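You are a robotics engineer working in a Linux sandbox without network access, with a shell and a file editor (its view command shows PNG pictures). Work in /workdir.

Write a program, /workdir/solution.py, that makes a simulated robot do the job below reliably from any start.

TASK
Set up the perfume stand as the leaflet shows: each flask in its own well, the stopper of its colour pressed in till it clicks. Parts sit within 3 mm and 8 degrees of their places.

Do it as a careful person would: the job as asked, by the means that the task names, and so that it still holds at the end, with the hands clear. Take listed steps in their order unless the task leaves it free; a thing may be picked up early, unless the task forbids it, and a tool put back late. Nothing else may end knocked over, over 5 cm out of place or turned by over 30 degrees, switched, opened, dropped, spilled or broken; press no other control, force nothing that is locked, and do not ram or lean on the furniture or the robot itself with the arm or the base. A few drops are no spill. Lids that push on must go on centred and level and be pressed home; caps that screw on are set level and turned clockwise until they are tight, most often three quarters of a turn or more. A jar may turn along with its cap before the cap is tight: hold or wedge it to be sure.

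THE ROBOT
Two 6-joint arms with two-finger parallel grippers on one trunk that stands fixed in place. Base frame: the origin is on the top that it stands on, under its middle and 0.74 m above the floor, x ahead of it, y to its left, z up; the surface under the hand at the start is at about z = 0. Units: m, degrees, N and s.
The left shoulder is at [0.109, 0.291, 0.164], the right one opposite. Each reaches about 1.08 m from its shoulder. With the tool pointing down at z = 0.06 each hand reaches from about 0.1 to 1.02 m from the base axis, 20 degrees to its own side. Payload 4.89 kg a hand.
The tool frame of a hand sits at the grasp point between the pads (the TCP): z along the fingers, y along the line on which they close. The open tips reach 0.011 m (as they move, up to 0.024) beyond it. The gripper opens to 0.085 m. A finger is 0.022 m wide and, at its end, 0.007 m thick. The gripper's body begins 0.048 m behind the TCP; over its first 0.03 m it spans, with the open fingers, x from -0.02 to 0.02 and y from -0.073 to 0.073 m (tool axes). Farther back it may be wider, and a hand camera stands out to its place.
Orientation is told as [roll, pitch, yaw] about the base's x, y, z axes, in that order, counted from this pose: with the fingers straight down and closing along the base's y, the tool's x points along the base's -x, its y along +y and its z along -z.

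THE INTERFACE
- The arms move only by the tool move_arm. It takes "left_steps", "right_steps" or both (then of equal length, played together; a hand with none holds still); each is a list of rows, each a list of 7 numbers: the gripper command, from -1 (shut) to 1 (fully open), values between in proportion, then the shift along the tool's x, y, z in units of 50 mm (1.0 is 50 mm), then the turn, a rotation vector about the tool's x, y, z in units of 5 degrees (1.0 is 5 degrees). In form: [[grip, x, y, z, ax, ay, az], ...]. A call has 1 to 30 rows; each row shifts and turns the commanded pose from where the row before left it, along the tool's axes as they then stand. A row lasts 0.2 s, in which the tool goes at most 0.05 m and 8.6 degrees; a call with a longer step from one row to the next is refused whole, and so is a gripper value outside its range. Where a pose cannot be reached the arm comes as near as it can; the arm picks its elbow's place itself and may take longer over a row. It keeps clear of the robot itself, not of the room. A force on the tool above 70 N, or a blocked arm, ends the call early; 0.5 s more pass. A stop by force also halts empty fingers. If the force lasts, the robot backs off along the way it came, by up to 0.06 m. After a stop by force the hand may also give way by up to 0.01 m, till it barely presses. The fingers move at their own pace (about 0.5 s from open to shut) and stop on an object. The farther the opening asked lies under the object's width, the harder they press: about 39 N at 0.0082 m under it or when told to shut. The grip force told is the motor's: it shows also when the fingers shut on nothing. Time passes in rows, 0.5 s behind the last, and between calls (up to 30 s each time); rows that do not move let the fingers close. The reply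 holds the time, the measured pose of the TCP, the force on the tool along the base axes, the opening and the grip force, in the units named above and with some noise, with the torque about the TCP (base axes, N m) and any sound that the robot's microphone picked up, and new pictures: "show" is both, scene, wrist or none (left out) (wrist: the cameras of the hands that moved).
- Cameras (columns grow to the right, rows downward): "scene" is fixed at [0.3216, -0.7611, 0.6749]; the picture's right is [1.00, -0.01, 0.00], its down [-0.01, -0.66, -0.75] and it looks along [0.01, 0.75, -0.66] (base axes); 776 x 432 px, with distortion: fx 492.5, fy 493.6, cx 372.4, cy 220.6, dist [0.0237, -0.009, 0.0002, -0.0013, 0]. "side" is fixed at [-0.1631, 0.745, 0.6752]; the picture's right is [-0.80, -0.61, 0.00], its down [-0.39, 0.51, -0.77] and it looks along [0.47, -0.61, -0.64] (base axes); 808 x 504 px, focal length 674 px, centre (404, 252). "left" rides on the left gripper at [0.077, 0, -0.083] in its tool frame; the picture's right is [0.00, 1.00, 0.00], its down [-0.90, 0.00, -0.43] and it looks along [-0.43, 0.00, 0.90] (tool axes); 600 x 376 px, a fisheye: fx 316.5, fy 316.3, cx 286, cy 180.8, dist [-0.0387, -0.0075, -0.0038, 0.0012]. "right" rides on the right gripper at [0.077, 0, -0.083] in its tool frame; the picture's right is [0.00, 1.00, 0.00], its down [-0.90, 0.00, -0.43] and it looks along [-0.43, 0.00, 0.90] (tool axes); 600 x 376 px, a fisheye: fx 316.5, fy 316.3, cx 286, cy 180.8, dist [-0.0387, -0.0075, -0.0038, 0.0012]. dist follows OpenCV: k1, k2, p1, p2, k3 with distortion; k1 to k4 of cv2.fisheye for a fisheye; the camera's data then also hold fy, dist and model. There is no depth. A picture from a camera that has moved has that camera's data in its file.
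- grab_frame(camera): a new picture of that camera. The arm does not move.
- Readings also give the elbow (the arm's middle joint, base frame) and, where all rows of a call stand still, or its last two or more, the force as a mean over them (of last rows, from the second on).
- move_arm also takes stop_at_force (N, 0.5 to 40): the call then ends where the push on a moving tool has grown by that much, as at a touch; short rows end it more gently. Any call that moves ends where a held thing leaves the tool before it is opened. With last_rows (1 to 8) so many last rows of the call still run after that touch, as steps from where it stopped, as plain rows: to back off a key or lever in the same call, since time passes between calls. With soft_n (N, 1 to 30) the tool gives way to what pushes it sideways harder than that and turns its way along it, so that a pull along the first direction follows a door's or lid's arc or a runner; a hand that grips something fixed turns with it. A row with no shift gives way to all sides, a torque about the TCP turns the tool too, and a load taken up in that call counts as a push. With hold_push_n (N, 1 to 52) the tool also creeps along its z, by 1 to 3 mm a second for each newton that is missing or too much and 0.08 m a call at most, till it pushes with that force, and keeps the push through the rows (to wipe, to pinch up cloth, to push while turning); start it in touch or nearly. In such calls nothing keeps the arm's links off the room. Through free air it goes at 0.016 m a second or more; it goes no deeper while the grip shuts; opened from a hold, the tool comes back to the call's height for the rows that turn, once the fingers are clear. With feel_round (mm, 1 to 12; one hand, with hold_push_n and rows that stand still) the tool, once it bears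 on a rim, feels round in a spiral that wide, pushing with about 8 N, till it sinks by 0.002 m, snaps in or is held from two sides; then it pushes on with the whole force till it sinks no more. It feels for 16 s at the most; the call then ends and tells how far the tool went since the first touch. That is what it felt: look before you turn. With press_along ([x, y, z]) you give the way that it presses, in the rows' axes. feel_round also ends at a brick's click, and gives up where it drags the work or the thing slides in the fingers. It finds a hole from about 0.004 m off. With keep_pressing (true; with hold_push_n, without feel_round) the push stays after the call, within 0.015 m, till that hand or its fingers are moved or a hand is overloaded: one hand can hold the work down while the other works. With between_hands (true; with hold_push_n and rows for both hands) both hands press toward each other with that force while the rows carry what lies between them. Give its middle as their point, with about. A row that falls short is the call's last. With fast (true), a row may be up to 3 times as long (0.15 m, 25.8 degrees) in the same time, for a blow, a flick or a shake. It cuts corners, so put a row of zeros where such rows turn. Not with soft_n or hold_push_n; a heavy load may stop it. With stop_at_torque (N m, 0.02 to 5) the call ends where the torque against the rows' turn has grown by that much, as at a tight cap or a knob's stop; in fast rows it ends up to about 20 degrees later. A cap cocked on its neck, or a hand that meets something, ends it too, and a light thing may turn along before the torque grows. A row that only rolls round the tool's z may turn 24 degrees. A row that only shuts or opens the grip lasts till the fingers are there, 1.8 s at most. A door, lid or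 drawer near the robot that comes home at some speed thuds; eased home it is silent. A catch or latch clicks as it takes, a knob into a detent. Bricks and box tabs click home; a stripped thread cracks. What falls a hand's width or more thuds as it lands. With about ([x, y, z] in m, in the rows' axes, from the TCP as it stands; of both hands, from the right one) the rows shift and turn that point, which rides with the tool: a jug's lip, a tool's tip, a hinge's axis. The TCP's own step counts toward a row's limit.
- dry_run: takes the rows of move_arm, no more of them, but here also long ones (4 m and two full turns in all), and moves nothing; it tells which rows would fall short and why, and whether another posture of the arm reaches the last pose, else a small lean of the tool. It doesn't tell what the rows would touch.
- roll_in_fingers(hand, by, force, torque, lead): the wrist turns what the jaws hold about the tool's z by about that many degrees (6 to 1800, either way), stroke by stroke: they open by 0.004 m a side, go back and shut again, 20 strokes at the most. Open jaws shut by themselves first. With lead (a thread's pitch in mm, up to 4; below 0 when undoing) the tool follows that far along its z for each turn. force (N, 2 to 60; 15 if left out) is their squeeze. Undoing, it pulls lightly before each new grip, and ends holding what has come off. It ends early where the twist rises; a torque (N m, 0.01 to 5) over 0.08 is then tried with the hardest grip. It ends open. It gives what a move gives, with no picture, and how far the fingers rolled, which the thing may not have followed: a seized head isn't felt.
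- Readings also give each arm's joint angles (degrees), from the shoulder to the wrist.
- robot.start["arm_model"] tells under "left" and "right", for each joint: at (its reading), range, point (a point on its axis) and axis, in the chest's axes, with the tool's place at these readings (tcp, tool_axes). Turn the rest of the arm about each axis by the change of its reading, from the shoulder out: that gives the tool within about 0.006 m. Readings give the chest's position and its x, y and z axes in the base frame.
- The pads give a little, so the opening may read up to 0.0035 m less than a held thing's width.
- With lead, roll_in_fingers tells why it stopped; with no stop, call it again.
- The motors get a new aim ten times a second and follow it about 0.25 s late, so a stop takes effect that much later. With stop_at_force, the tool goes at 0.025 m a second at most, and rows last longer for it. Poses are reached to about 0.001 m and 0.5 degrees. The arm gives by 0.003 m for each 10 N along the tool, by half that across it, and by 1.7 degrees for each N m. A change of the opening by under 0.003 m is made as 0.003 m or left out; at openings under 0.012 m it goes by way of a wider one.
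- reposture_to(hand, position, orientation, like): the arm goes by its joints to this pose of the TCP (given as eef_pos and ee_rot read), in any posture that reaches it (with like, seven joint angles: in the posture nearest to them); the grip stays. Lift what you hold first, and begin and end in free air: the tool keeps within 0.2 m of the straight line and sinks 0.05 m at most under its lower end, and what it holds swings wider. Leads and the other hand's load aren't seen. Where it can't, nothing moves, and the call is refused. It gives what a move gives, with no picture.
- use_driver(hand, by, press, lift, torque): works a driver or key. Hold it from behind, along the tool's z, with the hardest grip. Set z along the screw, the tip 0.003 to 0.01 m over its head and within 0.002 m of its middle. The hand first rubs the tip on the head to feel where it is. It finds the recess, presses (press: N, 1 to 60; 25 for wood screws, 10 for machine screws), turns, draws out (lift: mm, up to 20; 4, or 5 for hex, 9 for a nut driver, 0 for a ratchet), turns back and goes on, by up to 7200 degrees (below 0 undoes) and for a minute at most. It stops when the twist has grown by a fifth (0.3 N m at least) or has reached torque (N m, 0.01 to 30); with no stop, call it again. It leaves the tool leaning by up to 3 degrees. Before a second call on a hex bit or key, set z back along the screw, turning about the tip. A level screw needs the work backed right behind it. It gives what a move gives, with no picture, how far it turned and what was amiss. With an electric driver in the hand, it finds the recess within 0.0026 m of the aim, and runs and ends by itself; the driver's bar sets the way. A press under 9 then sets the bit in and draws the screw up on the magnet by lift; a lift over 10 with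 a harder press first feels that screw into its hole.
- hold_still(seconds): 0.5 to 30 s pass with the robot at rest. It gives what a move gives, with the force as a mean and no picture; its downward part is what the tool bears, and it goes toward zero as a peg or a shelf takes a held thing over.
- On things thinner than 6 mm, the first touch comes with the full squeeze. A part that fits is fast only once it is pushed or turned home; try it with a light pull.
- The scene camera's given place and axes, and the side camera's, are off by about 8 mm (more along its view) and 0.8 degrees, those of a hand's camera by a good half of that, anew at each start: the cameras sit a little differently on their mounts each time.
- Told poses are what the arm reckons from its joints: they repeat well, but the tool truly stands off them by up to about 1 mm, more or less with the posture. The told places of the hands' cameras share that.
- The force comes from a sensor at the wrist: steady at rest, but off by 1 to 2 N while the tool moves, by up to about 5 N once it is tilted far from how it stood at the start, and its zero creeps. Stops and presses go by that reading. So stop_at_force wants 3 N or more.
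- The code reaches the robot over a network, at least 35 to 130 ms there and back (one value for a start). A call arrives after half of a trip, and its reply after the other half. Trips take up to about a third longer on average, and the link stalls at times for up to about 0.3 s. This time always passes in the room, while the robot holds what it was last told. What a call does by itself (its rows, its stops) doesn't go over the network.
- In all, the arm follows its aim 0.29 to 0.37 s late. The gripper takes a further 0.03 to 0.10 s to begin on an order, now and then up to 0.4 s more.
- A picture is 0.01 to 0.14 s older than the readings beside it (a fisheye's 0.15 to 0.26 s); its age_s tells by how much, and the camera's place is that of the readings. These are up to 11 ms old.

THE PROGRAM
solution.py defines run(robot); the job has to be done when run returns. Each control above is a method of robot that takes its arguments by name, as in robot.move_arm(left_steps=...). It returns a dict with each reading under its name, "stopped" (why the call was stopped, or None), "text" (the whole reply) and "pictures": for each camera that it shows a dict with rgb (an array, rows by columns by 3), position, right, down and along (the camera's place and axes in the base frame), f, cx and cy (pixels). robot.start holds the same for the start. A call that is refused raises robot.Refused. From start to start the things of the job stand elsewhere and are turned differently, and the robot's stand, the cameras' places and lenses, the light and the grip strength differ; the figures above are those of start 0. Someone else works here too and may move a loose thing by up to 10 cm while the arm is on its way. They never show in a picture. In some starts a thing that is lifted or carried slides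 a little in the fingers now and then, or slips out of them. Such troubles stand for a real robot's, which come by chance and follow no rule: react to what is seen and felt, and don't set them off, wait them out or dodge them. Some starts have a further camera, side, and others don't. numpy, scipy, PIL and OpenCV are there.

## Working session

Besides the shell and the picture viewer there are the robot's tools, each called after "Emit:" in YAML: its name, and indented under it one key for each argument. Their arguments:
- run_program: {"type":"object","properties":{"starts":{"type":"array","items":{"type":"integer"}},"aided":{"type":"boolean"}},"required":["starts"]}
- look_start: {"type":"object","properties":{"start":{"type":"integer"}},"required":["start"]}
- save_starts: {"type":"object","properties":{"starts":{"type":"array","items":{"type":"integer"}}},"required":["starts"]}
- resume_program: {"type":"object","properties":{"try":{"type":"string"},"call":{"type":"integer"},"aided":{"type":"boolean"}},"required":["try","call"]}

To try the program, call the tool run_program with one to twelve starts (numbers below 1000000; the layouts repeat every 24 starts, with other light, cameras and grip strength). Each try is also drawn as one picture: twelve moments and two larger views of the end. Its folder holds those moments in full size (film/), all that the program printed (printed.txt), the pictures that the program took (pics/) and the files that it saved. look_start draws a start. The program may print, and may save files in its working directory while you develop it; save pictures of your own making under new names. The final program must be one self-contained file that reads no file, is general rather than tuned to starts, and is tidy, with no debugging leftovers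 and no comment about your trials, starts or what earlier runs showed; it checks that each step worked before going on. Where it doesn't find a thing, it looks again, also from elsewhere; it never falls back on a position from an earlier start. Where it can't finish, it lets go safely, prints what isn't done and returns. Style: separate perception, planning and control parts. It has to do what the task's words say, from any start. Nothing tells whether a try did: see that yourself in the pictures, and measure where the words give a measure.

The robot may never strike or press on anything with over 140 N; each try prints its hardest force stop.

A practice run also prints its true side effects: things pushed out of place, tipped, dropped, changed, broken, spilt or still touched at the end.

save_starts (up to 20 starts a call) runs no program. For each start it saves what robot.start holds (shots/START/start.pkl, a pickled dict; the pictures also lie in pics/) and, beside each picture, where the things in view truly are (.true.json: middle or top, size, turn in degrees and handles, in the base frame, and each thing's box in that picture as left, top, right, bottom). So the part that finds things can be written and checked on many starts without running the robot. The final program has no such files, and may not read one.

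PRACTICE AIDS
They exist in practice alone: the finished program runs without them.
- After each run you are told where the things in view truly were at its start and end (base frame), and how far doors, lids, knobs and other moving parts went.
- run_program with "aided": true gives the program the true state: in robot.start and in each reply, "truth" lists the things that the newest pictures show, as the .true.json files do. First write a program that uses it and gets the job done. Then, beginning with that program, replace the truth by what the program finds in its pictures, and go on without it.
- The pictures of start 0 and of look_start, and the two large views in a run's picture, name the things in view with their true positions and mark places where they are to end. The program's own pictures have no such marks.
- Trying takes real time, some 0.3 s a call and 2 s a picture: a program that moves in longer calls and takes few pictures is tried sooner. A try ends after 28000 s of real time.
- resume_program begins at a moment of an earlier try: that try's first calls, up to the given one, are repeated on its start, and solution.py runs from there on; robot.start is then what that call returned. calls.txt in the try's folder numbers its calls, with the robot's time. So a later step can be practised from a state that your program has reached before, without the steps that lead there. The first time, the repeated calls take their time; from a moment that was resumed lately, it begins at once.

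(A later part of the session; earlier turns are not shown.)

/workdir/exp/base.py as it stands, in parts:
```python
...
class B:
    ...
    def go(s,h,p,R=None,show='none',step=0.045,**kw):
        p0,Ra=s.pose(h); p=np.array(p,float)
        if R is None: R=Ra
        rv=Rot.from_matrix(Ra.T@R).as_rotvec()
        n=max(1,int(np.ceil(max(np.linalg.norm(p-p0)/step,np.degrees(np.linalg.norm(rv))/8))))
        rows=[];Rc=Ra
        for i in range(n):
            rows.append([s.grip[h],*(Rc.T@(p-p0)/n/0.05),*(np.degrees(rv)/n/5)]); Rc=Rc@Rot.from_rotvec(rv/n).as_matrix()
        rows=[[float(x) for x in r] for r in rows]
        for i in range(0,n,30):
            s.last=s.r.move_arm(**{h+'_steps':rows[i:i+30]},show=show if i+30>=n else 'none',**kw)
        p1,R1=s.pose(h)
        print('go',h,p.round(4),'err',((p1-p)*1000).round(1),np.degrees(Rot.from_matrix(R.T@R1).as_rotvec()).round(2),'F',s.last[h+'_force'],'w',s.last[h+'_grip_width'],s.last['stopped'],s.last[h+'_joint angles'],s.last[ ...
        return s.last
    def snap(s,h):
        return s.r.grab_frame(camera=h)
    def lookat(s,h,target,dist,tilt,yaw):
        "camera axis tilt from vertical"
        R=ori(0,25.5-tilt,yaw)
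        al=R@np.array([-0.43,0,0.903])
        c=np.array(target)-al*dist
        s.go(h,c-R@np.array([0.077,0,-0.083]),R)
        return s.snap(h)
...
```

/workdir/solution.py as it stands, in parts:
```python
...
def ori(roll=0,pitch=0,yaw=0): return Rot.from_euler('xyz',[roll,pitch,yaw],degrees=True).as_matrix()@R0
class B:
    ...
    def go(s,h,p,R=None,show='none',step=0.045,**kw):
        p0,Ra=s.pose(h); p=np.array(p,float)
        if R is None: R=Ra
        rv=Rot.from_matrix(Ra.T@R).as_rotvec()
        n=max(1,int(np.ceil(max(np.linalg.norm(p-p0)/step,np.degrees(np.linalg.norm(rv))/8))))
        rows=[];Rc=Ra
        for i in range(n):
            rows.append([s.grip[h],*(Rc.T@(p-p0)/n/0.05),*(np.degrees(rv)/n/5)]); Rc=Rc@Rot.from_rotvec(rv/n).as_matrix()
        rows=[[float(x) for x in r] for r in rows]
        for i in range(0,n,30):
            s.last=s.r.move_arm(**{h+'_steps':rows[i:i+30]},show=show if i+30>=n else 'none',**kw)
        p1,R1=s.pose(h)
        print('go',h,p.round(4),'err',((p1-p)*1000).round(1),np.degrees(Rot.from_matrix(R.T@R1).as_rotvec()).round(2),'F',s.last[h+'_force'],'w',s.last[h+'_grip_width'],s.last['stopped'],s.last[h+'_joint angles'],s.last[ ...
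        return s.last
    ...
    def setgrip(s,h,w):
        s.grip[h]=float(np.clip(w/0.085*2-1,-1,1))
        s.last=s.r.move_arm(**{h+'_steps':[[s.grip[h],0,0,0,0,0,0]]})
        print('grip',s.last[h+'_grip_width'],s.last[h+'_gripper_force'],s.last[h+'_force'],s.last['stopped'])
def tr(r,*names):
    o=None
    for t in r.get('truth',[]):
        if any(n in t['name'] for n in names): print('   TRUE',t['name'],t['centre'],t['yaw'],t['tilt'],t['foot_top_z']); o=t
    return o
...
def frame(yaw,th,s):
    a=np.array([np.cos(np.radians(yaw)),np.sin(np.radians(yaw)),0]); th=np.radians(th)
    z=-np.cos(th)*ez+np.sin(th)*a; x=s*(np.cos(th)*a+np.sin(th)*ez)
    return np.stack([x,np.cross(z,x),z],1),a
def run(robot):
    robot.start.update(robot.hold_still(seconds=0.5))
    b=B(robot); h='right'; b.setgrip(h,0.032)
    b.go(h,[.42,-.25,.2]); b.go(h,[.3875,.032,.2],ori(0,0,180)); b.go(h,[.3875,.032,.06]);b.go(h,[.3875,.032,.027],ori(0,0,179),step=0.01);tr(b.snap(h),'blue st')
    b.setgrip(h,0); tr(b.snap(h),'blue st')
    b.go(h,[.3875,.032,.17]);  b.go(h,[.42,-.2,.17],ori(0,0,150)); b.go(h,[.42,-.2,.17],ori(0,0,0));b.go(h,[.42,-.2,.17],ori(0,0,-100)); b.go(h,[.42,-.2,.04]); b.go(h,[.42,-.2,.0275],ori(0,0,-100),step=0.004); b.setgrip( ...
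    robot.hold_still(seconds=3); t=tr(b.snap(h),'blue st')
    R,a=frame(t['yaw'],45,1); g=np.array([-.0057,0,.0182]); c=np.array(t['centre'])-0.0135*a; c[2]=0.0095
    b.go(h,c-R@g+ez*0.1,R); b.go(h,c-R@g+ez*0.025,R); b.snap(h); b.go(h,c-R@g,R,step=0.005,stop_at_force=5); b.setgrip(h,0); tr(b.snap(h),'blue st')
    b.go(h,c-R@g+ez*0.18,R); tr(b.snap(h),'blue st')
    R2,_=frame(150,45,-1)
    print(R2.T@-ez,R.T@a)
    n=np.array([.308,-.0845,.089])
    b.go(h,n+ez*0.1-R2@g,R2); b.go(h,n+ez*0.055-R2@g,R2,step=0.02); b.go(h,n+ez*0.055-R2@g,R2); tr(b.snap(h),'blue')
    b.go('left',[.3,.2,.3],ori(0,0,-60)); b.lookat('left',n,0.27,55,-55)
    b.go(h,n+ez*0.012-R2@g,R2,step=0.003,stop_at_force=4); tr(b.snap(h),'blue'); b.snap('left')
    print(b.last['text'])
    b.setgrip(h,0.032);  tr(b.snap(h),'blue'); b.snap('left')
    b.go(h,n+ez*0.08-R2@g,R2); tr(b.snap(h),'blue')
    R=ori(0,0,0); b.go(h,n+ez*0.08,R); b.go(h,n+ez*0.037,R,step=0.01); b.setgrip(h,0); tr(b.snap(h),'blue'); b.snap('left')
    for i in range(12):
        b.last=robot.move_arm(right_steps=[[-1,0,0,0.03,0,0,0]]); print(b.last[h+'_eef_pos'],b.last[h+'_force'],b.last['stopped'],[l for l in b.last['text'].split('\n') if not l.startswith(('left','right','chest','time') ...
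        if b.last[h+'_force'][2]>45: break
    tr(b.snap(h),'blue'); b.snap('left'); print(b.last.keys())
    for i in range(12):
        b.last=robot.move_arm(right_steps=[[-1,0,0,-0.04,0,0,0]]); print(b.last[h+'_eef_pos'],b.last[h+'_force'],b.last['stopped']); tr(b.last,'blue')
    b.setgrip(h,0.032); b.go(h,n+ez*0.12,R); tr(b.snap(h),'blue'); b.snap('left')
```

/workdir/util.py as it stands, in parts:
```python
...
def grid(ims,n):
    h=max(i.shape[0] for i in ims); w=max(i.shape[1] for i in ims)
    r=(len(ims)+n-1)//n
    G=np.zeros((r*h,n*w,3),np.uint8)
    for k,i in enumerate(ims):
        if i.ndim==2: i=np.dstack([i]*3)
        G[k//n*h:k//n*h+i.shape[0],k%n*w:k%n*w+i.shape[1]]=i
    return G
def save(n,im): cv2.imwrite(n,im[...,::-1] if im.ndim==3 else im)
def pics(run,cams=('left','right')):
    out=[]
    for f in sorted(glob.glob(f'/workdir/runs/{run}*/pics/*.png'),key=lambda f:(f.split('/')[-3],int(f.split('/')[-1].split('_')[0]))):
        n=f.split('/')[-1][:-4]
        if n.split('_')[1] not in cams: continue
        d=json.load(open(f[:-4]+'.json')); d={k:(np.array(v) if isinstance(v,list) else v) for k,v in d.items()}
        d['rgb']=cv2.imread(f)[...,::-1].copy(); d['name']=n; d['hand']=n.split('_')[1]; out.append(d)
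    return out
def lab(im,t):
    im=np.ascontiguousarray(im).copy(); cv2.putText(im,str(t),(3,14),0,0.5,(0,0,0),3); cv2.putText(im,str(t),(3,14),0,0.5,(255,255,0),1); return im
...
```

```bash
cd /workdir; cat $(ls -d runs/* | tail -1)/printed.txt | cut -c1-200
```

```text
grip 0.032 0.0 [0.4, -0.1, -0.5] None
go right [ 0.42 -0.25  0.2 ] err [ 0.2  0.5 -0.5] [ 0.1  0.  -0. ] F [0.3, 0.0, -0.2] w 0.032 None [5.6, -12.6, 0.0, 123.1, 110.7, 89.9, -54.2] 115.1 None
go right [0.3875 0.032  0.2   ] err [-0.1  0.1 -0.8] [-0.1 -0.1 -0. ] F [0.6, -0.6, 0.0] w 0.032 None [40.2, 10.4, 0.0, 100.6, 110.9, 90.1, -139.7] 119.0 None
go right [0.3875 0.032  0.06  ] err [ 0.1 -0.5  0. ] [-0.1  0.  -0.2] F [0.5, 0.5, -0.2] w 0.032 None [40.2, 20.5, 0.0, 111.0, 131.3, 90.1, -140.0] 120.6 None
go right [0.3875 0.032  0.027 ] err [-0.6  0.   0.2] [-0.2  0.   0. ] F [0.0, -0.5, 0.3] w 0.032 None [40.3, 23.8, 0.0, 112.5, 136.1, 90.1, -138.7] 122.1 None
   TRUE blue stopper [0.401, 0.032, 0.01] -1.0 90 [0.0, 0.019]
grip 0.0187 39.5 [0.7, -0.2, 0.2] None
   TRUE blue stopper [0.401, 0.032, 0.01] 96.0 90 [0.0, 0.019]
go right [0.3875 0.032  0.17  ] err [0.9 0.3 0.2] [0. 0. 0.] F [0.2, 0.2, -0.5] w 0.0187 None [40.0, 11.9, 0.0, 103.5, 115.6, 89.8, -139.0] 125.2 None
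go right [ 0.42 -0.2   0.17] err [-1.4  0.3  0.6] [-0.4 -0.1  0.4] F [0.2, 0.8, -0.1] w 0.0187 None [13.1, -6.9, 0.0, 123.0, 115.8, 90.2, -136.5] 127.2 None
go right [ 0.42 -0.2   0.17] err [0.5 0.2 0.8] [-0.2  0.  -0.1] F [0.0, 0.2, -0.7] w 0.0187 None [12.8, -6.9, 0.0, 123.2, 116.3, 89.8, 12.7] 131.8 None
go right [ 0.42 -0.2   0.17] err [ 0.5  0.3 -0.7] [ 0.   0.1 -0.2] F [-0.1, -0.6, -0.2] w 0.0187 None [12.9, -6.9, 0.0, 123.3, 116.5, 89.9, 112.7] 135.1 None
go right [ 0.42 -0.2   0.04] err [ 0.9 -0.4  0.3] [ 0.   0.  -0.1] F [0.3, -0.2, 0.1] w 0.0187 None [12.8, 7.1, 0.0, 133.7, 140.9, 89.9, 112.5] 136.4 None
go right [ 0.42   -0.2     0.0275] err [ 0.1 -0.2  0.1] [-0.   0.1  0.2] F [0.6, -0.3, 0.1] w 0.0187 None [12.8, 8.9, 0.0, 134.5, 143.4, 89.9, 113.0] 138.0 None
grip 0.0324 0.1 [0.3, -0.2, 0.5] None
go right [ 0.42 -0.2   0.12] err [-0.1  0.4  0.2] [-0.1  0.1  0. ] F [-0.2, 0.1, 0.0] w 0.0324 None [12.9, -2.7, 0.0, 128.1, 125.5, 89.9, 113.1] 140.5 None
   TRUE blue stopper [0.419, -0.186, 0.01] 170.0 90 [-0.003, 0.022]
   TRUE blue stopper [0.419, -0.186, 0.01] 170.0 90 [-0.003, 0.022]
go right [ 0.441  -0.1899  0.1264] err [ 0.   0.3 -0.3] [0.16 0.2  0.14] F [0.2, -0.1, -1.3] w 0.0324 None [6.8, 21.7, 0.0, 97.8, 75.5, 78.3, 12.1] 147.8 None
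go right [ 0.441  -0.1899  0.0514] err [0.5 0.1 0. ] [0.33 0.2  0.07] F [0.4, 0.2, -0.5] w 0.032 None [6.9, 27.6, 0.0, 101.9, 85.5, 78.4, 12.1] 149.0 None
go right [ 0.441  -0.1899  0.0264] err [-0.2 -0.1  6.1] [ 0.08 -0.4  -0.28] F [0.9, 0.3, 0.0] w 0.0324 stopped in row 6 (right hand): the force on the tool changed by as much as was asked; the command
grip 0.0 29.3 [1.1, 0.3, -0.7] None
   TRUE blue stopper [0.417, -0.183, 0.009] 171.0 90 [-0.002, 0.021]
go right [ 0.441  -0.1899  0.2064] err [-0.2 -0.5  1.1] [-0.34 -0.5   0.14] F [1.1, 0.4, -1.6] w 0.0 None [6.7, 16.7, 0.0, 91.6, 65.0, 78.1, 12.2] 154.0 None
   TRUE blue stopper [0.417, -0.183, 0.009] 171.0 90 [-0.002, 0.021]
[0.70710678 0.         0.70710678] [ 7.07106781e-01 -1.32665130e-17  7.07106781e-01]
go right [ 0.3226 -0.0929  0.1978] err [0.1 0.6 0.1] [-0.23 -0.3   0.07] F [0.6, 0.2, -0.5] w 0.0 None [14.2, 2.8, 0.0, 111.5, 78.3, 60.5, -145.6] 159.1 None
go right [ 0.3226 -0.0929  0.1528] err [ 0.1 -0.4  0.1] [-0.16 -0.3   0.14] F [0.5, 0.5, -0.3] w 0.0 None [14.1, 5.9, 0.0, 115.6, 85.3, 60.5, -145.7] 160.5 None
go right [ 0.3226 -0.0929  0.1528] err [-0.2 -0.4  0.2] [-0.1  0.2  0. ] F [0.4, 0.8, -0.4] w 0.0 None [14.2, 5.6, 0.0, 115.8, 85.9, 60.7, -145.4] 161.4 None
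   TRUE blue flask [0.308, -0.084, 0.054] -90.0 0 [0.019, 0.089]
   TRUE blue stopper [0.417, -0.183, 0.009] 171.0 90 [-0.002, 0.021]
go left [0.3 0.2 0.3] err [-0.2 -0.3 -0.3] [-0.2 -0.   0.1] F [0.1, 0.7, -0.4] w 0.0851 None [18.4, -27.4, 0.0, 117.4, 90.1, 90.2, -41.7] 164.0 None
go left [0.2431 0.0082 0.2097] err [-0.1  0.9  0.9] [-0.1   0.3  -0.17] F [-1.1, 1.0, -1.1] w 0.0851 None [46.3, -16.2, 0.0, 136.7, 149.4, 85.9, -7.4] 165.7 None
go right [ 0.3226 -0.0929  0.1098] err [0.2 0.4 3.9] [ 0.25 -0.   -0.35] F [0.6, 0.7, -0.1] w 0.0 stopped in row 15 (right hand): the force on the tool changed by as much as was asked; the commanded p
   TRUE blue flask [0.308, -0.084, 0.054] -90.0 0 [0.019, 0.089]
   TRUE blue stopper [0.417, -0.183, 0.009] 171.0 90 [-0.002, 0.021]
time: 169.7
left_eef_pos: [0.2431, 0.0089, 0.2109]
left_ee_rot: [-0.2, -29.4, -54.8]
left_force: [-0.7, 1.3, -1.1]
left_moment: [-0.21, -0.07, -0.06]
left_grip_width: 0.0851
left_gripper_force: 0.1
left_joint angles: [46.2, -16.2, 0.0, 136.8, 149.7, 85.6, -7.5]
left_elbow: [-0.0271, 0.5009, 0.572]
right_eef_pos: [0.3228, -0.0925, 0.1137]
right_ee_rot: [-0.6, -45.0, 150.5]
right_force: [0.6, 0.7, -0.1]
right_moment: [-0.04, 0.17, 0.09]
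right_grip_width: 0.0
right_gripper_force: 29.8
right_joint angles: [14.0, 9.0, 0.0, 118.9, 92.3, 60.4, -145.9]
right_elbow: [0.123, -0.397, 0.584]
right joints allow a turn about the tool's z of: [320.0, -30.0]
chest position: [-0.0003, -0.0, 0.1639]
chest axes: [[1.0, 0.0, 0.0], [0.0, 1.0, 0.0], [0.0, 0.0, 1.0]]
stopped in row 15 (right hand): the force on the tool changed by as much as was asked; the commanded pose now lies on the row's line, as far along as the tool got
grip 0.032 0.1 [0.8, 0.3, -0.2] None
   TRUE blue flask [0.308, -0.085, 0.054] -90.0 0 [0.019, 0.089]
   TRUE blue stopper [0.417, -0.183, 0.009] 171.0 90 [-0.002, 0.021]
go right [ 0.3226 -0.0929  0.1778] err [0.1 0.2 0.3] [0.04 0.2  0.14] F [0.5, 0.7, -1.3] w 0.032 None [14.2, 3.7, 0.0, 113.7, 81.9, 60.5, -145.3] 172.6 None
   TRUE blue flask [0.308, -0.085, 0.054] -90.0 0 [0.019, 0.089]
   TRUE blue stopper [0.417, -0.183, 0.009] 171.0 90 [-0.002, 0.021]
go right [ 0.308  -0.0845  0.169 ] err [-0.2 -0.4  0. ] [-0.   0.1  0.2] F [0.1, -0.7, -0.2] w 0.032 None [34.7, -7.6, 0.0, 124.0, 116.4, 89.9, 34.9] 177.6 None
go right [ 0.308  -0.0845  0.126 ] err [-0.1 -0.2  0. ] [-0.1  0.1  0.2] F [0.0, -0.4, 0.3] w 0.032 None [34.7, -4.0, 0.0, 128.1, 124.0, 89.8, 34.9] 179.3 None
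grip 0.0 32.6 [0.1, 0.0, 0.3] None
   TRUE blue flask [0.308, -0.085, 0.054] -90.0 0 [0.019, 0.089]
   TRUE blue stopper [0.417, -0.183, 0.009] 171.0 90 [-0.002, 0.021]
[0.3079, -0.0849, 0.1248] [0.1, 0.0, 0.4] None []
   TRUE blue stopper [0.417, -0.183, 0.009] 171.0 90 [-0.002, 0.021]
[0.3079, -0.0847, 0.1228] [-0.6, 0.1, 0.1] None []
   TRUE blue stopper [0.417, -0.183, 0.009] 171.0 90 [-0.002, 0.021]
[0.3078, -0.0848, 0.122] [0.3, -0.3, 0.3] None []
   TRUE blue stopper [0.417, -0.183, 0.009] 171.0 90 [-0.002, 0.021]
[0.3079, -0.0847, 0.1198] [-0.2, 0.0, 0.9] None []
   TRUE blue stopper [0.417, -0.183, 0.009] 171.0 90 [-0.002, 0.021]
[0.3078, -0.0846, 0.1186] [-0.1, -0.5, 0.4] None []
   TRUE blue stopper [0.417, -0.183, 0.009] 171.0 90 [-0.002, 0.021]
[0.3077, -0.0848, 0.1174] [0.0, -0.1, 0.4] None []
   TRUE blue stopper [0.417, -0.183, 0.009] 171.0 90 [-0.002, 0.021]
[0.3078, -0.0847, 0.1153] [-0.2, -0.3, 0.2] None []
   TRUE blue stopper [0.417, -0.183, 0.009] 171.0 90 [-0.002, 0.021]
[0.3078, -0.0847, 0.1144] [0.4, -0.3, 0.2] None []
   TRUE blue stopper [0.417, -0.183, 0.009] 171.0 90 [-0.002, 0.021]
[0.3079, -0.0848, 0.1127] [0.0, -1.0, 2.4] None []
   TRUE blue stopper [0.417, -0.183, 0.009] 171.0 90 [-0.002, 0.021]
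[0.308, -0.0848, 0.1127] [-0.5, -1.5, 6.7] None []
   TRUE blue stopper [0.417, -0.183, 0.009] 171.0 90 [-0.002, 0.021]
[0.3081, -0.0848, 0.1127] [-1.1, -1.1, 7.9] None []
   TRUE blue stopper [0.417, -0.183, 0.009] 171.0 90 [-0.002, 0.021]
[0.3084, -0.0849, 0.1127] [-2.2, -3.1, 14.8] None []
   TRUE blue stopper [0.417, -0.183, 0.009] 171.0 90 [-0.002, 0.021]
   TRUE blue flask [0.308, -0.085, 0.054] -90.0 0 [0.019, 0.089]
   TRUE blue stopper [0.417, -0.183, 0.009] 171.0 90 [-0.002, 0.021]
dict_keys(['stopped', 'text', 'time', 'left_eef_pos', 'left_ee_rot', 'left_force', 'left_moment', 'left_grip_width', 'left_gripper_force', 'left_joint angles', 'left_elbow', 'right_eef_pos', 'right_ee
[0.3082, -0.0848, 0.1127] [0.7, -2.0, 9.8] None
   TRUE blue flask [0.308, -0.085, 0.054] -90.0 0 [0.019, 0.089]
   TRUE blue stopper [0.417, -0.183, 0.009] 171.0 90 [-0.002, 0.021]
[0.3083, -0.0848, 0.1127] [0.4, -0.9, 3.7] None
   TRUE blue flask [0.308, -0.085, 0.054] -90.0 0 [0.019, 0.089]
   TRUE blue stopper [0.417, -0.183, 0.009] 171.0 90 [-0.002, 0.021]
[0.3082, -0.085, 0.1137] [0.7, -0.3, 0.2] None
   TRUE blue flask [0.308, -0.085, 0.054] -90.0 0 [0.019, 0.089]
   TRUE blue stopper [0.417, -0.183, 0.009] 171.0 90 [-0.002, 0.021]
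[0.3081, -0.0848, 0.1158] [-0.1, -0.2, 0.2] None
   TRUE blue flask [0.308, -0.085, 0.054] -90.0 0 [0.019, 0.089]
   TRUE blue stopper [0.417, -0.183, 0.009] 171.0 90 [-0.002, 0.021]
[0.3081, -0.0848, 0.1177] [-0.1, -0.6, -0.5] None
   TRUE blue flask [0.308, -0.085, 0.054] -90.0 0 [0.019, 0.089]
   TRUE blue stopper [0.417, -0.183, 0.009] 171.0 90 [-0.002, 0.021]
[0.3083, -0.0848, 0.1197] [0.2, 0.0, -0.3] None
   TRUE blue flask [0.308, -0.085, 0.054] -90.0 0 [0.019, 0.089]
   TRUE blue stopper [0.417, -0.183, 0.009] 171.0 90 [-0.002, 0.021]
[0.3081, -0.0848, 0.1219] [0.1, -0.2, -0.4] None
   TRUE blue flask [0.308, -0.085, 0.054] -90.0 0 [0.019, 0.089]
   TRUE blue stopper [0.417, -0.183, 0.009] 171.0 90 [-0.002, 0.021]
[0.3081, -0.0848, 0.1237] [0.3, -0.3, -0.8] None
   TRUE blue flask [0.308, -0.085, 0.054] -90.0 0 [0.019, 0.089]
   TRUE blue stopper [0.417, -0.183, 0.009] 171.0 90 [-0.002, 0.021]
[0.3084, -0.0845, 0.1258] [0.2, -0.7, -0.5] None
   TRUE blue flask [0.308, -0.085, 0.054] -90.0 0 [0.019, 0.089]
   TRUE blue stopper [0.417, -0.183, 0.009] 171.0 90 [-0.002, 0.021]
[0.3082, -0.0847, 0.128] [-0.3, -0.3, -0.3] None
   TRUE blue flask [0.308, -0.085, 0.054] -90.0 0 [0.019, 0.089]
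   TRUE blue stopper [0.417, -0.183, 0.009] 171.0 90 [-0.002, 0.021]
[0.3084, -0.0846, 0.1298] [0.4, -0.1, 0.1] None
   TRUE blue flask [0.308, -0.085, 0.054] -90.0 0 [0.019, 0.089]
   TRUE blue stopper [0.417, -0.183, 0.009] 171.0 90 [-0.002, 0.021]
[0.3082, -0.0847, 0.1317] [0.2, 0.1, -0.3] None
   TRUE blue flask [0.308, -0.085, 0.054] -90.0 0 [0.019, 0.089]
   TRUE blue stopper [0.417, -0.183, 0.009] 171.0 90 [-0.002, 0.021]
grip 0.032 0.1 [0.2, 0.2, -0.3] None
go right [ 0.308  -0.0845  0.209 ] err [-0.1  0.2  0.7] [ 0.2 -0.1 -0.2] F [-0.3, -0.3, -0.7] w 0.032 None [34.9, -10.0, 0.0, 119.5, 109.4, 90.2, 34.7] 206.3 None
   TRUE blue flask [0.308, -0.085, 0.054] -90.0 0 [0.019, 0.089]
   TRUE blue stopper [0.417, -0.183, 0.009] 171.0 90 [-0.002, 0.021]
```

```bash
cd /workdir; grep -n "14[0-5]\.. s" runs/005_start5/calls.txt; python3 - <<'E'
s=open('solution.py').read()
a=s.index("    b.go(h,[.42,-.25,.2])"); b=s.index("    robot.hold_still(seconds=3)")
s=s[:a]+s[b:]
s=s.replace("frame(t['yaw'],45,1)","frame(80,45,1)").replace("frame(150,45,-1)","frame(60,45,-1)")
s=s.replace("b.go(h,c-R@g+ez*0.18,R); tr","b.go(h,c-R@g+ez*0.18,R); b.go(h,[.38,-.15,.22],ori(0,0,-20)); tr")
s=s.replace("s.last['stopped'],s.last[h+'_joint angles'],s.last['time']","(s.last['stopped'] or '')[:50]").replace("tr(b.last,'blue')","").replace("; tr(b.last,'blue st')","").replace("range(12):\n        b.last=robot.move_arm(right_steps=[[-1,0,0,-0.04","range(8):\n        b.last=robot.move_arm(right_steps=[[-1,0,0,-0.06").replace("    b.setgrip(h,0.032); b.go(h,n+ez*0.12","    tr(b.last,'blue');b.setgrip(h,0.032); b.go(h,n+ez*0.12").replace("'blue')","'blue st')")
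open('solution.py','w').write(s)
E
```

```text
112:112 140.5 s move_arm
113:113 140.6 s grab_frame
114:114 144.3 s hold_still
115:115 144.4 s grab_frame
```

Emit:
resume_program:
  try: "005_start5"
  call: 114
  aided: true

```text
start 5: the program ran to its end; ended at 206 s after 59 calls; force stops 0; side effects: none; picture: runs/006_start5/film.png
truly, at the start (base frame, m): sandstone stand middle [0.3, 0.02, 0.018], turned -90.0 degrees; red flask middle [0.281, 0.25, 0.035], turned -53.0 degrees; orange flask middle [0.4, 0.282, 0.035], turned -56.0 degrees; green flask middle [0.428, 0.461, 0.035], turned -69.0 degrees; blue flask middle [0.206, -0.005, 0.035], turned -35.0 degrees; red stopper middle [0.192, -0.275, 0.01], turned -34.0 degrees; orange stopper middle [0.228, -0.086, 0.01], turned 91.0 degrees; green stopper middle [0.213, -0.193, 0.01], turned -17.0 degrees; blue stopper middle [0.401, 0.032, 0.01], turned -1.0 degrees; leaflet middle [0.601, 0.071, 0.133], turned -80.0 degrees; clay pot middle [0.66, 0.54, 0.046], turned -90.0 degrees; stopper rack middle [0.3, -0.28, 0.02], turned -90.0 degrees
truly, at the end (base frame, m): sandstone stand middle [0.3, 0.02, 0.018], turned -90.0 degrees; red flask middle [0.308, 0.125, 0.054], turned -54.0 degrees; orange flask middle [0.308, 0.055, 0.054], turned -90.0 degrees; green flask middle [0.308, -0.015, 0.054], turned -91.0 degrees; blue flask middle [0.308, -0.085, 0.054], turned -89.0 degrees; red stopper middle [0.192, -0.275, 0.01], turned -34.0 degrees; orange stopper middle [0.228, -0.086, 0.01], turned 91.0 degrees; green stopper middle [0.146, -0.15, 0.01], turned 66.0 degrees; blue stopper middle [0.308, -0.085, 0.09], turned -105.0 degrees; stopper rack middle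 [0.3, -0.28, 0.02], turned -90.0 degrees; leaflet middle [0.601, 0.071, 0.133], turned -80.0 degrees
chest position: [-0.0003, -0.0, 0.1639]
chest axes: [[1.0, 0.0, 0.0], [0.0, 1.0, 0.0], [0.0, 0.0, 1.0]]
grip 0.0324 0.1 [-1.1, 0.4, 1.5] None
   TRUE blue stopper [0.308, -0.085, 0.091] -109.0 0 [0.058, 0.124]
go right [ 0.2996 -0.0991  0.1778] err [-0.6  0.2 -0.5] [ 0.1  0.1 -0. ] F [-1.5, 0.5, 0.9] w 0.0324  None
   TRUE blue stopper [0.308, -0.085, 0.091] -109.0 0 [0.058, 0.124]
go right [ 0.308  -0.0845  0.169 ] err [ 0.  -0.1  0.4] [-0.3  0.  -0.2] F [-0.6, 0.0, 0.3] w 0.0324  None
go right [ 0.308  -0.0845  0.126 ] err [ 0.4  0.1 -0.5] [ 0.1  0.3 -0.3] F [-0.1, 0.2, 0.1] w 0.0324  None
grip 0.0184 39.6 [-0.5, -0.1, 1.0] None
   TRUE blue stopper [0.308, -0.085, 0.091] -108.0 0 [0.058, 0.124]
[0.3085, -0.0844, 0.1256] [-0.6, -0.1, 2.5] None []
[0.3088, -0.0841, 0.1255] [-1.2, -0.7, 8.4] None []
[0.3089, -0.0843, 0.1254] [-1.4, 0.2, 11.3] None []
[0.3089, -0.0843, 0.1254] [-1.7, 0.9, 12.9] None []
[0.3089, -0.0839, 0.1243] [-2.4, -0.3, 16.7] None ['heard: snap']
[0.3092, -0.084, 0.1243] [-2.3, 0.2, 18.7] None []
[0.309, -0.0838, 0.124] [-2.2, -0.4, 22.8] None []
[0.309, -0.0839, 0.1231] [-1.9, -1.3, 24.4] None []
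[0.309, -0.0837, 0.1222] [-2.0, -2.1, 25.6] None []
[0.3093, -0.0839, 0.121] [-2.2, -2.1, 26.2] None []
[0.3094, -0.0839, 0.1196] [-2.1, -2.4, 27.6] None []
[0.3094, -0.084, 0.1183] [-1.7, -2.5, 27.9] None []
   TRUE blue stopper [0.309, -0.084, 0.09] -106.0 0 [0.057, 0.123]
dict_keys(['stopped', 'text', 'time', 'left_eef_pos', 'left_ee_rot', 'left_force', 'left_moment', 'left_grip_width', 'left_gripper_force', 'left_joint angles', 'left_elbow', 'right_eef_pos', 'right_ee_rot', 'right_force', 'right_moment', 'right_grip_width', 'right_gripper_force', 'right_joint angles', 'right_elbow', "right joints allow a turn about the tool's z of", 'chest position', 'chest axes', 'truth', 'pictures'])
[0.3093, -0.0841, 0.1182] [-0.3, -0.7, 18.7] None
[0.3091, -0.0842, 0.1182] [1.2, 1.1, 10.6] None
[0.3087, -0.0845, 0.1182] [1.4, 1.5, 5.4] None
[0.3088, -0.0848, 0.1186] [0.6, -0.4, 0.0] None
[0.3089, -0.0847, 0.1224] [0.5, 0.0, -0.1] None
[0.3089, -0.0848, 0.1252] [0.3, -0.3, -0.2] None
[0.3086, -0.0845, 0.1289] [0.7, -0.3, -1.7] None
[0.3085, -0.0846, 0.1314] [0.7, -0.5, -1.8] None
   TRUE blue stopper [0.308, -0.085, 0.103] -106.0 0 [0.07, 0.136]
grip 0.032 0.0 [0.2, -0.4, -0.3] None
go right [ 0.308  -0.0845  0.209 ] err [-0.8 -0.2  0.6] [-0.1 -0.1 -0.2] F [0.3, 0.0, -0.4] w 0.032  None
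   TRUE blue stopper [0.308, -0.085, 0.09] -105.0 0 [0.057, 0.123]
```

```bash
cd /workdir; cat $(ls -d runs/* | tail -1)/printed.txt | cut -c1-200 | grep -v "^left\|^right\|^chest" | head -45;  python3 -c "
from util import *
P=pics('006')[-15:]
save('v/a.png',grid([lab(p['rgb'][:,100:480],p['name']) for p in P],5))
"
```

```text
grip 0.0324 0.0 [-0.1, 0.3, -0.3] None
   TRUE blue stopper [0.419, -0.186, 0.01] 170.0 90 [-0.003, 0.022]
go right [ 0.4151 -0.208   0.1264] err [-0.2 -0.3  0.2] [-0.1 -0.3 -0. ] F [-0.6, 0.7, 0.4] w 0.0324  None
go right [ 0.4151 -0.208   0.0514] err [-0.2  0.8 -0.5] [-0.16  0.2  -0.14] F [-1.0, 0.7, 0.5] w 0.032  None
go right [ 0.4151 -0.208   0.0264] err [ 0.2 -0.5 -0.3] [0.22 0.1  0.28] F [-0.7, 0.9, 0.5] w 0.032  None
grip 0.0187 39.8 [-0.5, 0.7, 0.9] None
   TRUE blue stopper [0.419, -0.186, 0.01] 170.0 90 [-0.003, 0.022]
go right [ 0.4151 -0.208   0.2064] err [-0.8  0.4  0. ] [ 0.24 -0.2  -0.14] F [-0.6, 0.9, -0.2] w 0.0187  None
go right [ 0.38 -0.15  0.22] err [ 0.2  0.5 -0.5] [-0.1 -0.3  0.1] F [-0.1, -0.3, -0.5] w 0.0187  None
   TRUE blue stopper [0.376, -0.149, 0.191] -168.0 45 [0.159, 0.223]
[0.70710678 0.         0.70710678] [ 7.07106781e-01 -1.23807148e-17  7.07106781e-01]
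go right [ 0.2996 -0.0991  0.1978] err [ 0.1  0.  -0.3] [ 0.13 -0.   -0.07] F [-0.8, 0.2, 0.1] w 0.0187  None
go right [ 0.2996 -0.0991  0.1528] err [ 0.1 -0.2  4.6] [ 0.1  0.1 -0. ] F [-0.8, 0.2, 1.1] w 0.0187  None
go right [ 0.2996 -0.0991  0.1528] err [ 0.1 -0.2  4.7] [ 0.1  0.1 -0. ] F [-0.6, 0.5, 0.9] w 0.0187  None
   TRUE blue stopper [0.309, -0.085, 0.134] -96.0 0 [0.101, 0.167]
go left [0.3 0.2 0.3] err [ 0.  -0.6 -0.5] [-0.2 -0.   0.1] F [0.2, 0.6, -0.5] w 0.0851  None
go left [0.2431 0.0082 0.2097] err [-0.1  0.8  0.9] [ 0.05  0.5  -0.26] F [-0.1, 1.4, -0.5] w 0.0851  None
go right [ 0.2996 -0.0991  0.1098] err [ 0.1 -0.2 47.6] [ 0.1  0.1 -0. ] F [-1.1, 0.3, 0.9] w 0.0187  None
   TRUE blue stopper [0.308, -0.085, 0.134] -96.0 0 [0.101, 0.167]
time: 175.2
grip 0.0324 0.1 [-1.1, 0.4, 1.5] None
   TRUE blue stopper [0.308, -0.085, 0.091] -109.0 0 [0.058, 0.124]
go right [ 0.2996 -0.0991  0.1778] err [-0.6  0.2 -0.5] [ 0.1  0.1 -0. ] F [-1.5, 0.5, 0.9] w 0.0324  None
   TRUE blue stopper [0.308, -0.085, 0.091] -109.0 0 [0.058, 0.124]
go right [ 0.308  -0.0845  0.169 ] err [ 0.  -0.1  0.4] [-0.3  0.  -0.2] F [-0.6, 0.0, 0.3] w 0.0324  None
go right [ 0.308  -0.0845  0.126 ] err [ 0.4  0.1 -0.5] [ 0.1  0.3 -0.3] F [-0.1, 0.2, 0.1] w 0.0324  None
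grip 0.0184 39.6 [-0.5, -0.1, 1.0] None
   TRUE blue stopper [0.308, -0.085, 0.091] -108.0 0 [0.058, 0.124]
[0.3085, -0.0844, 0.1256] [-0.6, -0.1, 2.5] None []
[0.3088, -0.0841, 0.1255] [-1.2, -0.7, 8.4] None []
[0.3089, -0.0843, 0.1254] [-1.4, 0.2, 11.3] None []
[0.3089, -0.0843, 0.1254] [-1.7, 0.9, 12.9] None []
[0.3089, -0.0839, 0.1243] [-2.4, -0.3, 16.7] None ['heard: snap']
[0.3092, -0.084, 0.1243] [-2.3, 0.2, 18.7] None []
[0.309, -0.0838, 0.124] [-2.2, -0.4, 22.8] None []
[0.309, -0.0839, 0.1231] [-1.9, -1.3, 24.4] None []
[0.309, -0.0837, 0.1222] [-2.0, -2.1, 25.6] None []
[0.3093, -0.0839, 0.121] [-2.2, -2.1, 26.2] None []
[0.3094, -0.0839, 0.1196] [-2.1, -2.4, 27.6] None []
[0.3094, -0.084, 0.1183] [-1.7, -2.5, 27.9] None []
   TRUE blue stopper [0.309, -0.084, 0.09] -106.0 0 [0.057, 0.123]
dict_keys(['stopped', 'text', 'time', 'left_eef_pos', 'left_ee_rot', 'left_force', 'left_moment', 'left_grip_width', 'left_gripper_force', 'left_joint angles', 'left_elbow', 'right_eef_pos', 'right_ee
[0.3093, -0.0841, 0.1182] [-0.3, -0.7, 18.7] None
[0.3091, -0.0842, 0.1182] [1.2, 1.1, 10.6] None
[0.3087, -0.0845, 0.1182] [1.4, 1.5, 5.4] None
```

View /workdir/v/a.png

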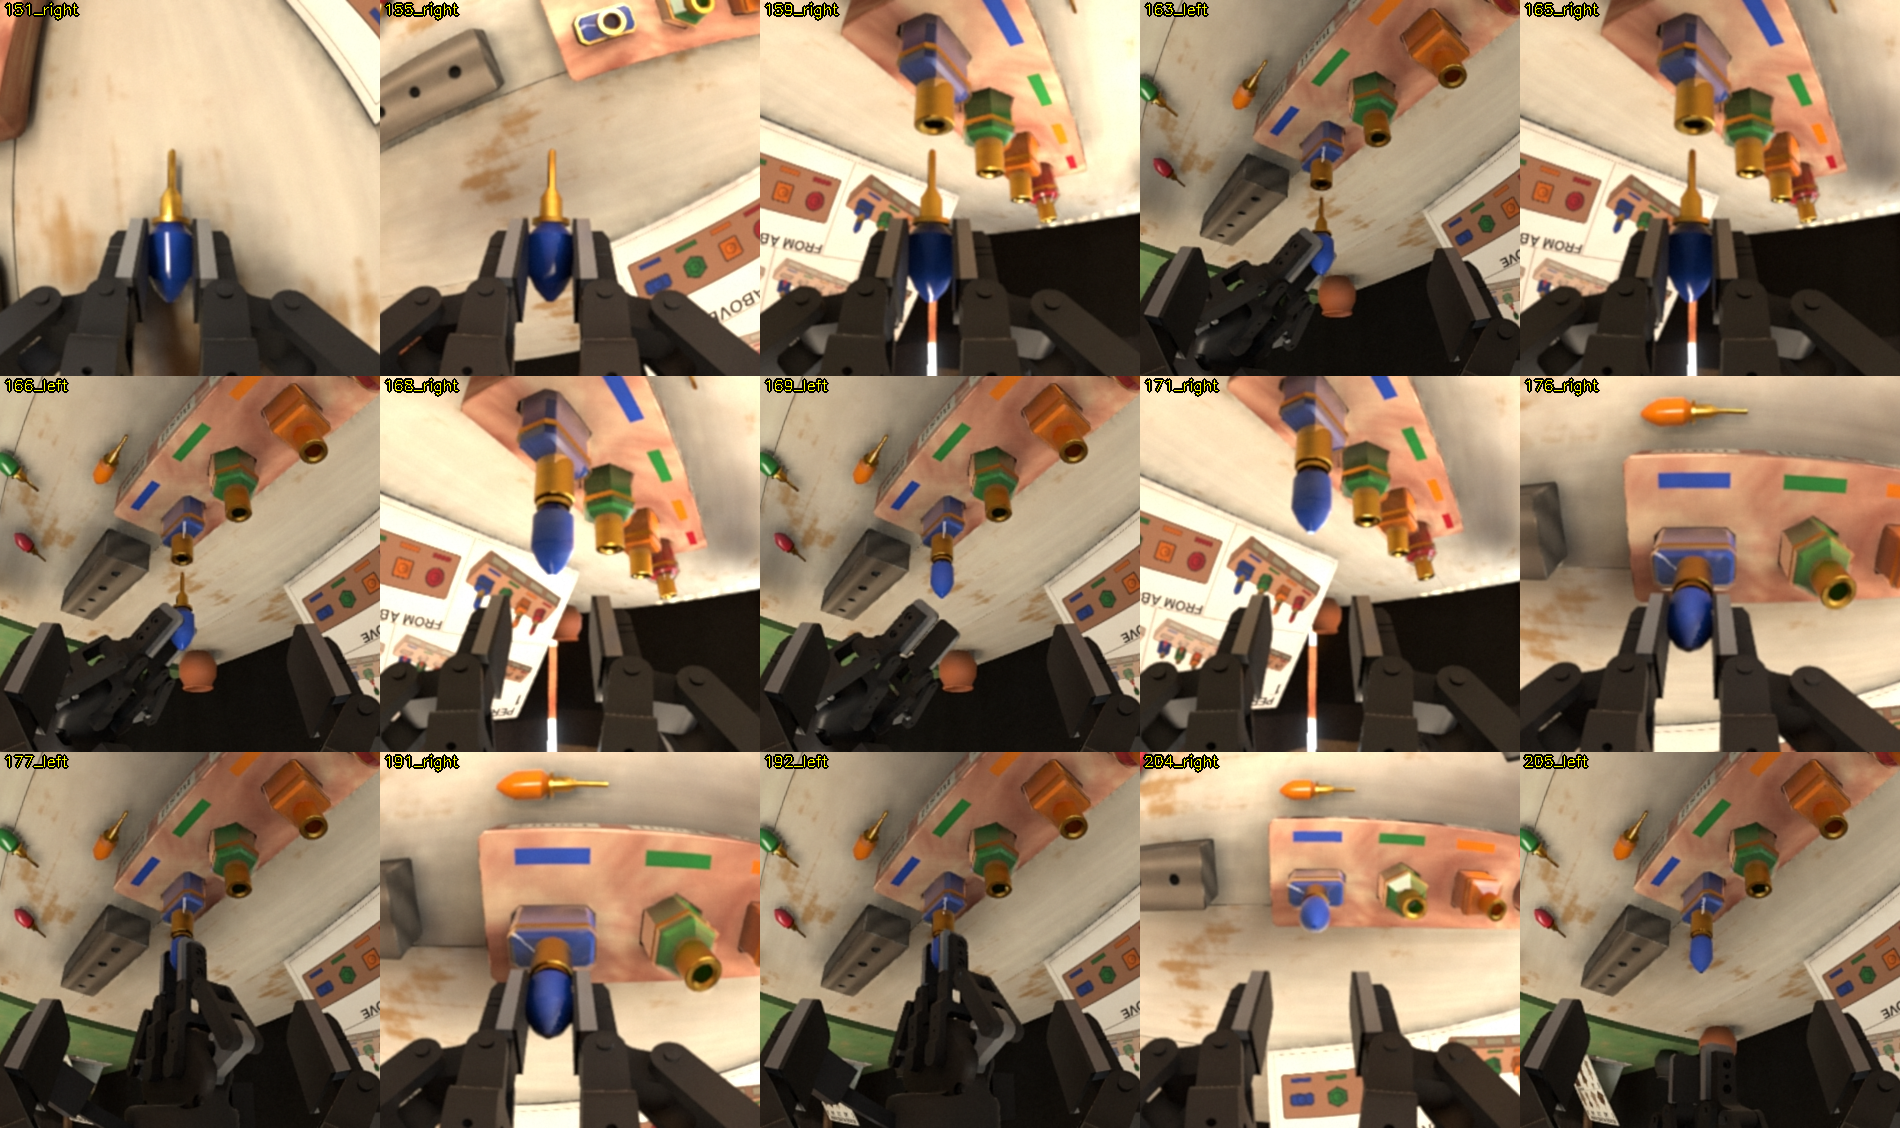

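```bash
cd /workdir; grep -n "17[5-9]\.. s\|18[0-5]\.. s" runs/006_start5/calls.txt; sed -i "s/s.last\['stopped'\],s.last\[h+'_joint angles'\],s.last\['time'\],s.last.get('sound')/(s.last['stopped'] or '')[:50]/" exp/base.py; cat exp/base.py - > solution.py <<'E'
import time
def tr(r,*names):
    o=None
    for t in r.get('truth',[]):
        if any(n in t['name'] for n in names): print('   TRUE',t['name'],t['centre'],t['yaw'],t['tilt'],t['foot_top_z']); o=t
    return o
ez=np.array([0,0,1.])
def ex(r): return [l for l in r['text'].split('\n') if not l.startswith(('left_','right_','chest','time','right joints','left joints'))]
def run(robot):
    robot.start.update(robot.hold_still(seconds=0.5))
    b=B(robot); h='right'; b.setgrip(h,0)
    n=np.array([.308,-.0845,.089])
    R=ori(0,0,0); b.go(h,n+ez*0.09,R); b.go(h,n+ez*0.065,R,step=0.01); b.snap(h)
    b.go(h,n+ez*0.05,R,step=0.003,stop_at_force=4); print(b.last[h+'_eef_pos'])
    for i in range(12):
        b.last=robot.move_arm(right_steps=[[-1,0,0,0.04,0,0,0]]); print(b.last[h+'_eef_pos'],b.last[h+'_force'],b.last[h+'_grip_width'],ex(b.last), b.last.get('heard'))
        if b.last[h+'_force'][2]>50: break
    tr(b.snap('left'),'blue','stand')
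    b.go(h,n+ez*0.15,R,step=0.01); tr(b.last,'blue','stand')
    b.go('left',[.35,.35,.35],ori())
    b.setgrip(h,0.035); n=np.array([.308,.055,.096])
    b.go(h,n+ez*0.15); b.go(h,n+ez*0.01); b.go(h,n,R); b.setgrip(h,0)
    for off,yaw in (([0.002,0.001,0],0),([-0.001,0.0015,0],3)):
        b.go(h,n+ez*0.025,R,step=0.01); b.go(h,n+off+ez*0.02,ori(0,0,yaw))
        b.last=robot.move_arm(right_steps=[[-1,0,0,0,0,0,0]]*3,hold_push_n=8,feel_round=4); print(b.last[h+'_eef_pos'],b.last[h+'_ee_rot'],b.last[h+'_force'],ex(b.last),b.last['time']); tr(b.last,'orange f','stand')
    b.setgrip(h,0.032); b.go(h,n+ez*0.15,R)
    b.go(h,[.35,-.1,.3],ori(0,0,90)); b.lookat('left',[.35,-.1,.33],0.22,85,-90)
    b.go(h,[.35,-.1,.3],ori(0,0,0)); b.snap('left')
    b.go('left',[.45,.25,.5],ori(0,-40,0)); b.go('left',[.5,.25,.7],ori(0,-100,0)); b.snap('left')
    b.go('left',[.35,.4,.7],ori(0,-60,50)); b.snap('left')
    t=time.time()
    for i in range(10): r=robot.dry_run(right_steps=[[1,i*.4,0,0,0,0,0],[1,0,-5,0,0,0,0]]); 
    print(time.time()-t,r['text'],r.keys()); print(robot.dry_run(right_steps=[[1,0,0,0,0,0,0]])['text'])
E
```

```text
135:135 175.2 s move_arm
136:136 175.3 s grab_frame
137:137 175.5 s grab_frame
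138:138 176.7 s move_arm
139:139 176.8 s grab_frame
140:140 177.0 s grab_frame
141:141 177.9 s move_arm
142:142 178.0 s grab_frame
143:143 180.8 s move_arm
144:144 182.6 s move_arm
145:145 183.7 s move_arm
146:146 183.8 s grab_frame
147:147 184.0 s grab_frame
148:148 184.9 s move_arm
149:149 185.9 s move_arm
```

Emit:
resume_program:
  try: "006_start5"
  call: 143
  aided: true

```text
start 5: the program ran to its end; ended at 246 s after 54 calls; force stops 0; side effects: none; picture: runs/007_start5/film.png
truly, at the start (base frame, m): sandstone stand middle [0.3, 0.02, 0.018], turned -90.0 degrees; red flask middle [0.281, 0.25, 0.035], turned -53.0 degrees; orange flask middle [0.4, 0.282, 0.035], turned -56.0 degrees; green flask middle [0.428, 0.461, 0.035], turned -69.0 degrees; blue flask middle [0.206, -0.005, 0.035], turned -35.0 degrees; red stopper middle [0.192, -0.275, 0.01], turned -34.0 degrees; orange stopper middle [0.228, -0.086, 0.01], turned 91.0 degrees; green stopper middle [0.213, -0.193, 0.01], turned -17.0 degrees; blue stopper middle [0.401, 0.032, 0.01], turned -1.0 degrees; leaflet middle [0.601, 0.071, 0.133], turned -80.0 degrees; clay pot middle [0.66, 0.54, 0.046], turned -90.0 degrees; stopper rack middle [0.3, -0.28, 0.02], turned -90.0 degrees
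truly, at the end (base frame, m): sandstone stand middle [0.3, 0.02, 0.018], turned -90.0 degrees; red flask middle [0.308, 0.125, 0.054], turned -54.0 degrees; orange flask middle [0.308, 0.055, 0.054], turned -88.0 degrees; green flask middle [0.308, -0.015, 0.054], turned -91.0 degrees; blue flask middle [0.308, -0.084, 0.054], turned -90.0 degrees; red stopper middle [0.192, -0.275, 0.01], turned -34.0 degrees; orange stopper middle [0.228, -0.086, 0.01], turned 91.0 degrees; green stopper middle [0.146, -0.15, 0.01], turned 66.0 degrees; blue stopper middle [0.308, -0.084, 0.09], turned -109.0 degrees; stopper rack middle [0.3, -0.28, 0.02], turned -90.0 degrees; leaflet middle [0.601, 0.071, 0.133], turned -80.0 degrees
] w 0.0347 
go right [0.308 0.055 0.106] err [ 0.4  0.2 -0.2] [-0.2  0.   0. ] F [0.3, 0.1, 0.0] w 0.0347 
go right [0.308 0.055 0.096] err [0.3 0.1 0.2] [ 0.3 -0.3 -0.2] F [0.1, -0.6, 0.4] w 0.0347 
grip 0.0187 39.7 [0.1, -0.2, 0.3] None
go right [0.308 0.055 0.121] err [-0.2 -0.2  0.2] [-0.4  0.1  0.3] F [0.2, -0.1, -1.3] w 0.0187 
go right [0.31  0.056 0.116] err [-0.5  0.  -0.2] [ 0.1  0.2 -0.1] F [-0.1, -0.6, -0.3] w 0.0187 
[0.3093, 0.0559, 0.0964] [-0.3, -0.1, 0.2] [-0.4, -0.3, 0.4] ['the right tool went since the first touch: [-0.0005, 0.0001, -0.0146]', 'stopped in row 3 (right hand): it sank and bears again, or is held from two sides; the commanded pose is now the measured one'] 215.4
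   TRUE sandstone stand [0.3, 0.02, 0.018] -90.0 0 [0.0, 0.036]
   TRUE orange flask [0.309, 0.055, 0.054] -90.0 0 [0.019, 0.089]
go right [0.308 0.055 0.121] err [0.3 0.4 0.1] [ 0.3 -0.1 -0.2] F [0.4, -0.1, -0.9] w 0.0187 
go right [0.307  0.0565 0.116 ] err [ 0.   0.  -0.2] [-0.5  0.4  0.3] F [0.1, -0.8, -0.7] w 0.0187 
[0.3089, 0.0556, 0.0963] [0.2, 0.0, 2.2] [-0.1, -0.2, 0.3] ['the right tool went since the first touch: [0.0011, -0.0004, -0.0157]', 'stopped in row 3 (right hand): it sank and bears again, or is held from two sides; the commanded pose is now the measured one'] 223.2
   TRUE sandstone stand [0.3, 0.02, 0.018] -90.0 0 [0.0, 0.036]
   TRUE orange flask [0.308, 0.055, 0.054] -88.0 0 [0.019, 0.089]
grip 0.032 0.0 [0.1, -0.3, 0.0] None
go right [0.308 0.055 0.246] err [-0.4 -0.2  0.5] [ 0.1 -0.1 -0.1] F [-0.5, -0.8, -0.3] w 0.032 
go right [ 0.35 -0.1   0.3 ] err [ 0.   0.  -0.2] [-0.1 -0.3 -0.2] F [0.1, 0.5, -0.2] w 0.032 
go left [0.35   0.0086 0.3735] err [-0.3 -0.1 -0.5] [ 0.03  0.2  -0.1 ] F [-1.9, 2.2, -0.7] w 0.0851 
go right [ 0.35 -0.1   0.3 ] err [ 0.1  0.1 -0.5] [-0.   0.2  0.1] F [0.4, 0.1, -0.2] w 0.032 
go left [0.45 0.25 0.5 ] err [ 0.8 -0.2  0.9] [0.33 0.   0.15] F [0.5, 0.7, -1.3] w 0.0851 
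go left [0.5  0.25 0.7 ] err [-1.6 -0.1  0. ] [-0.1  0.1  0. ] F [-0.5, 0.9, -2.0] w 0.0851 
go left [0.35 0.4  0.7 ] err [ 1.  -0.9 -0.1] [-0.05 -0.3  -0.2 ] F [1.7, -0.7, -1.0] w 0.0851 
1.5074763298034668 right hand would fall short: row 2 (row 2: the arm would meet the robot's body; short by 0.013 m and 0.0 degrees; no clear posture reaches the last pose from here; it does with the tool turned by [-15.0, 0.0, 0.0] degrees about the base axes) dict_keys(['stopped', 'text', 'right hand would fall short', 'truth', 'pictures'])
every row is in reach
```

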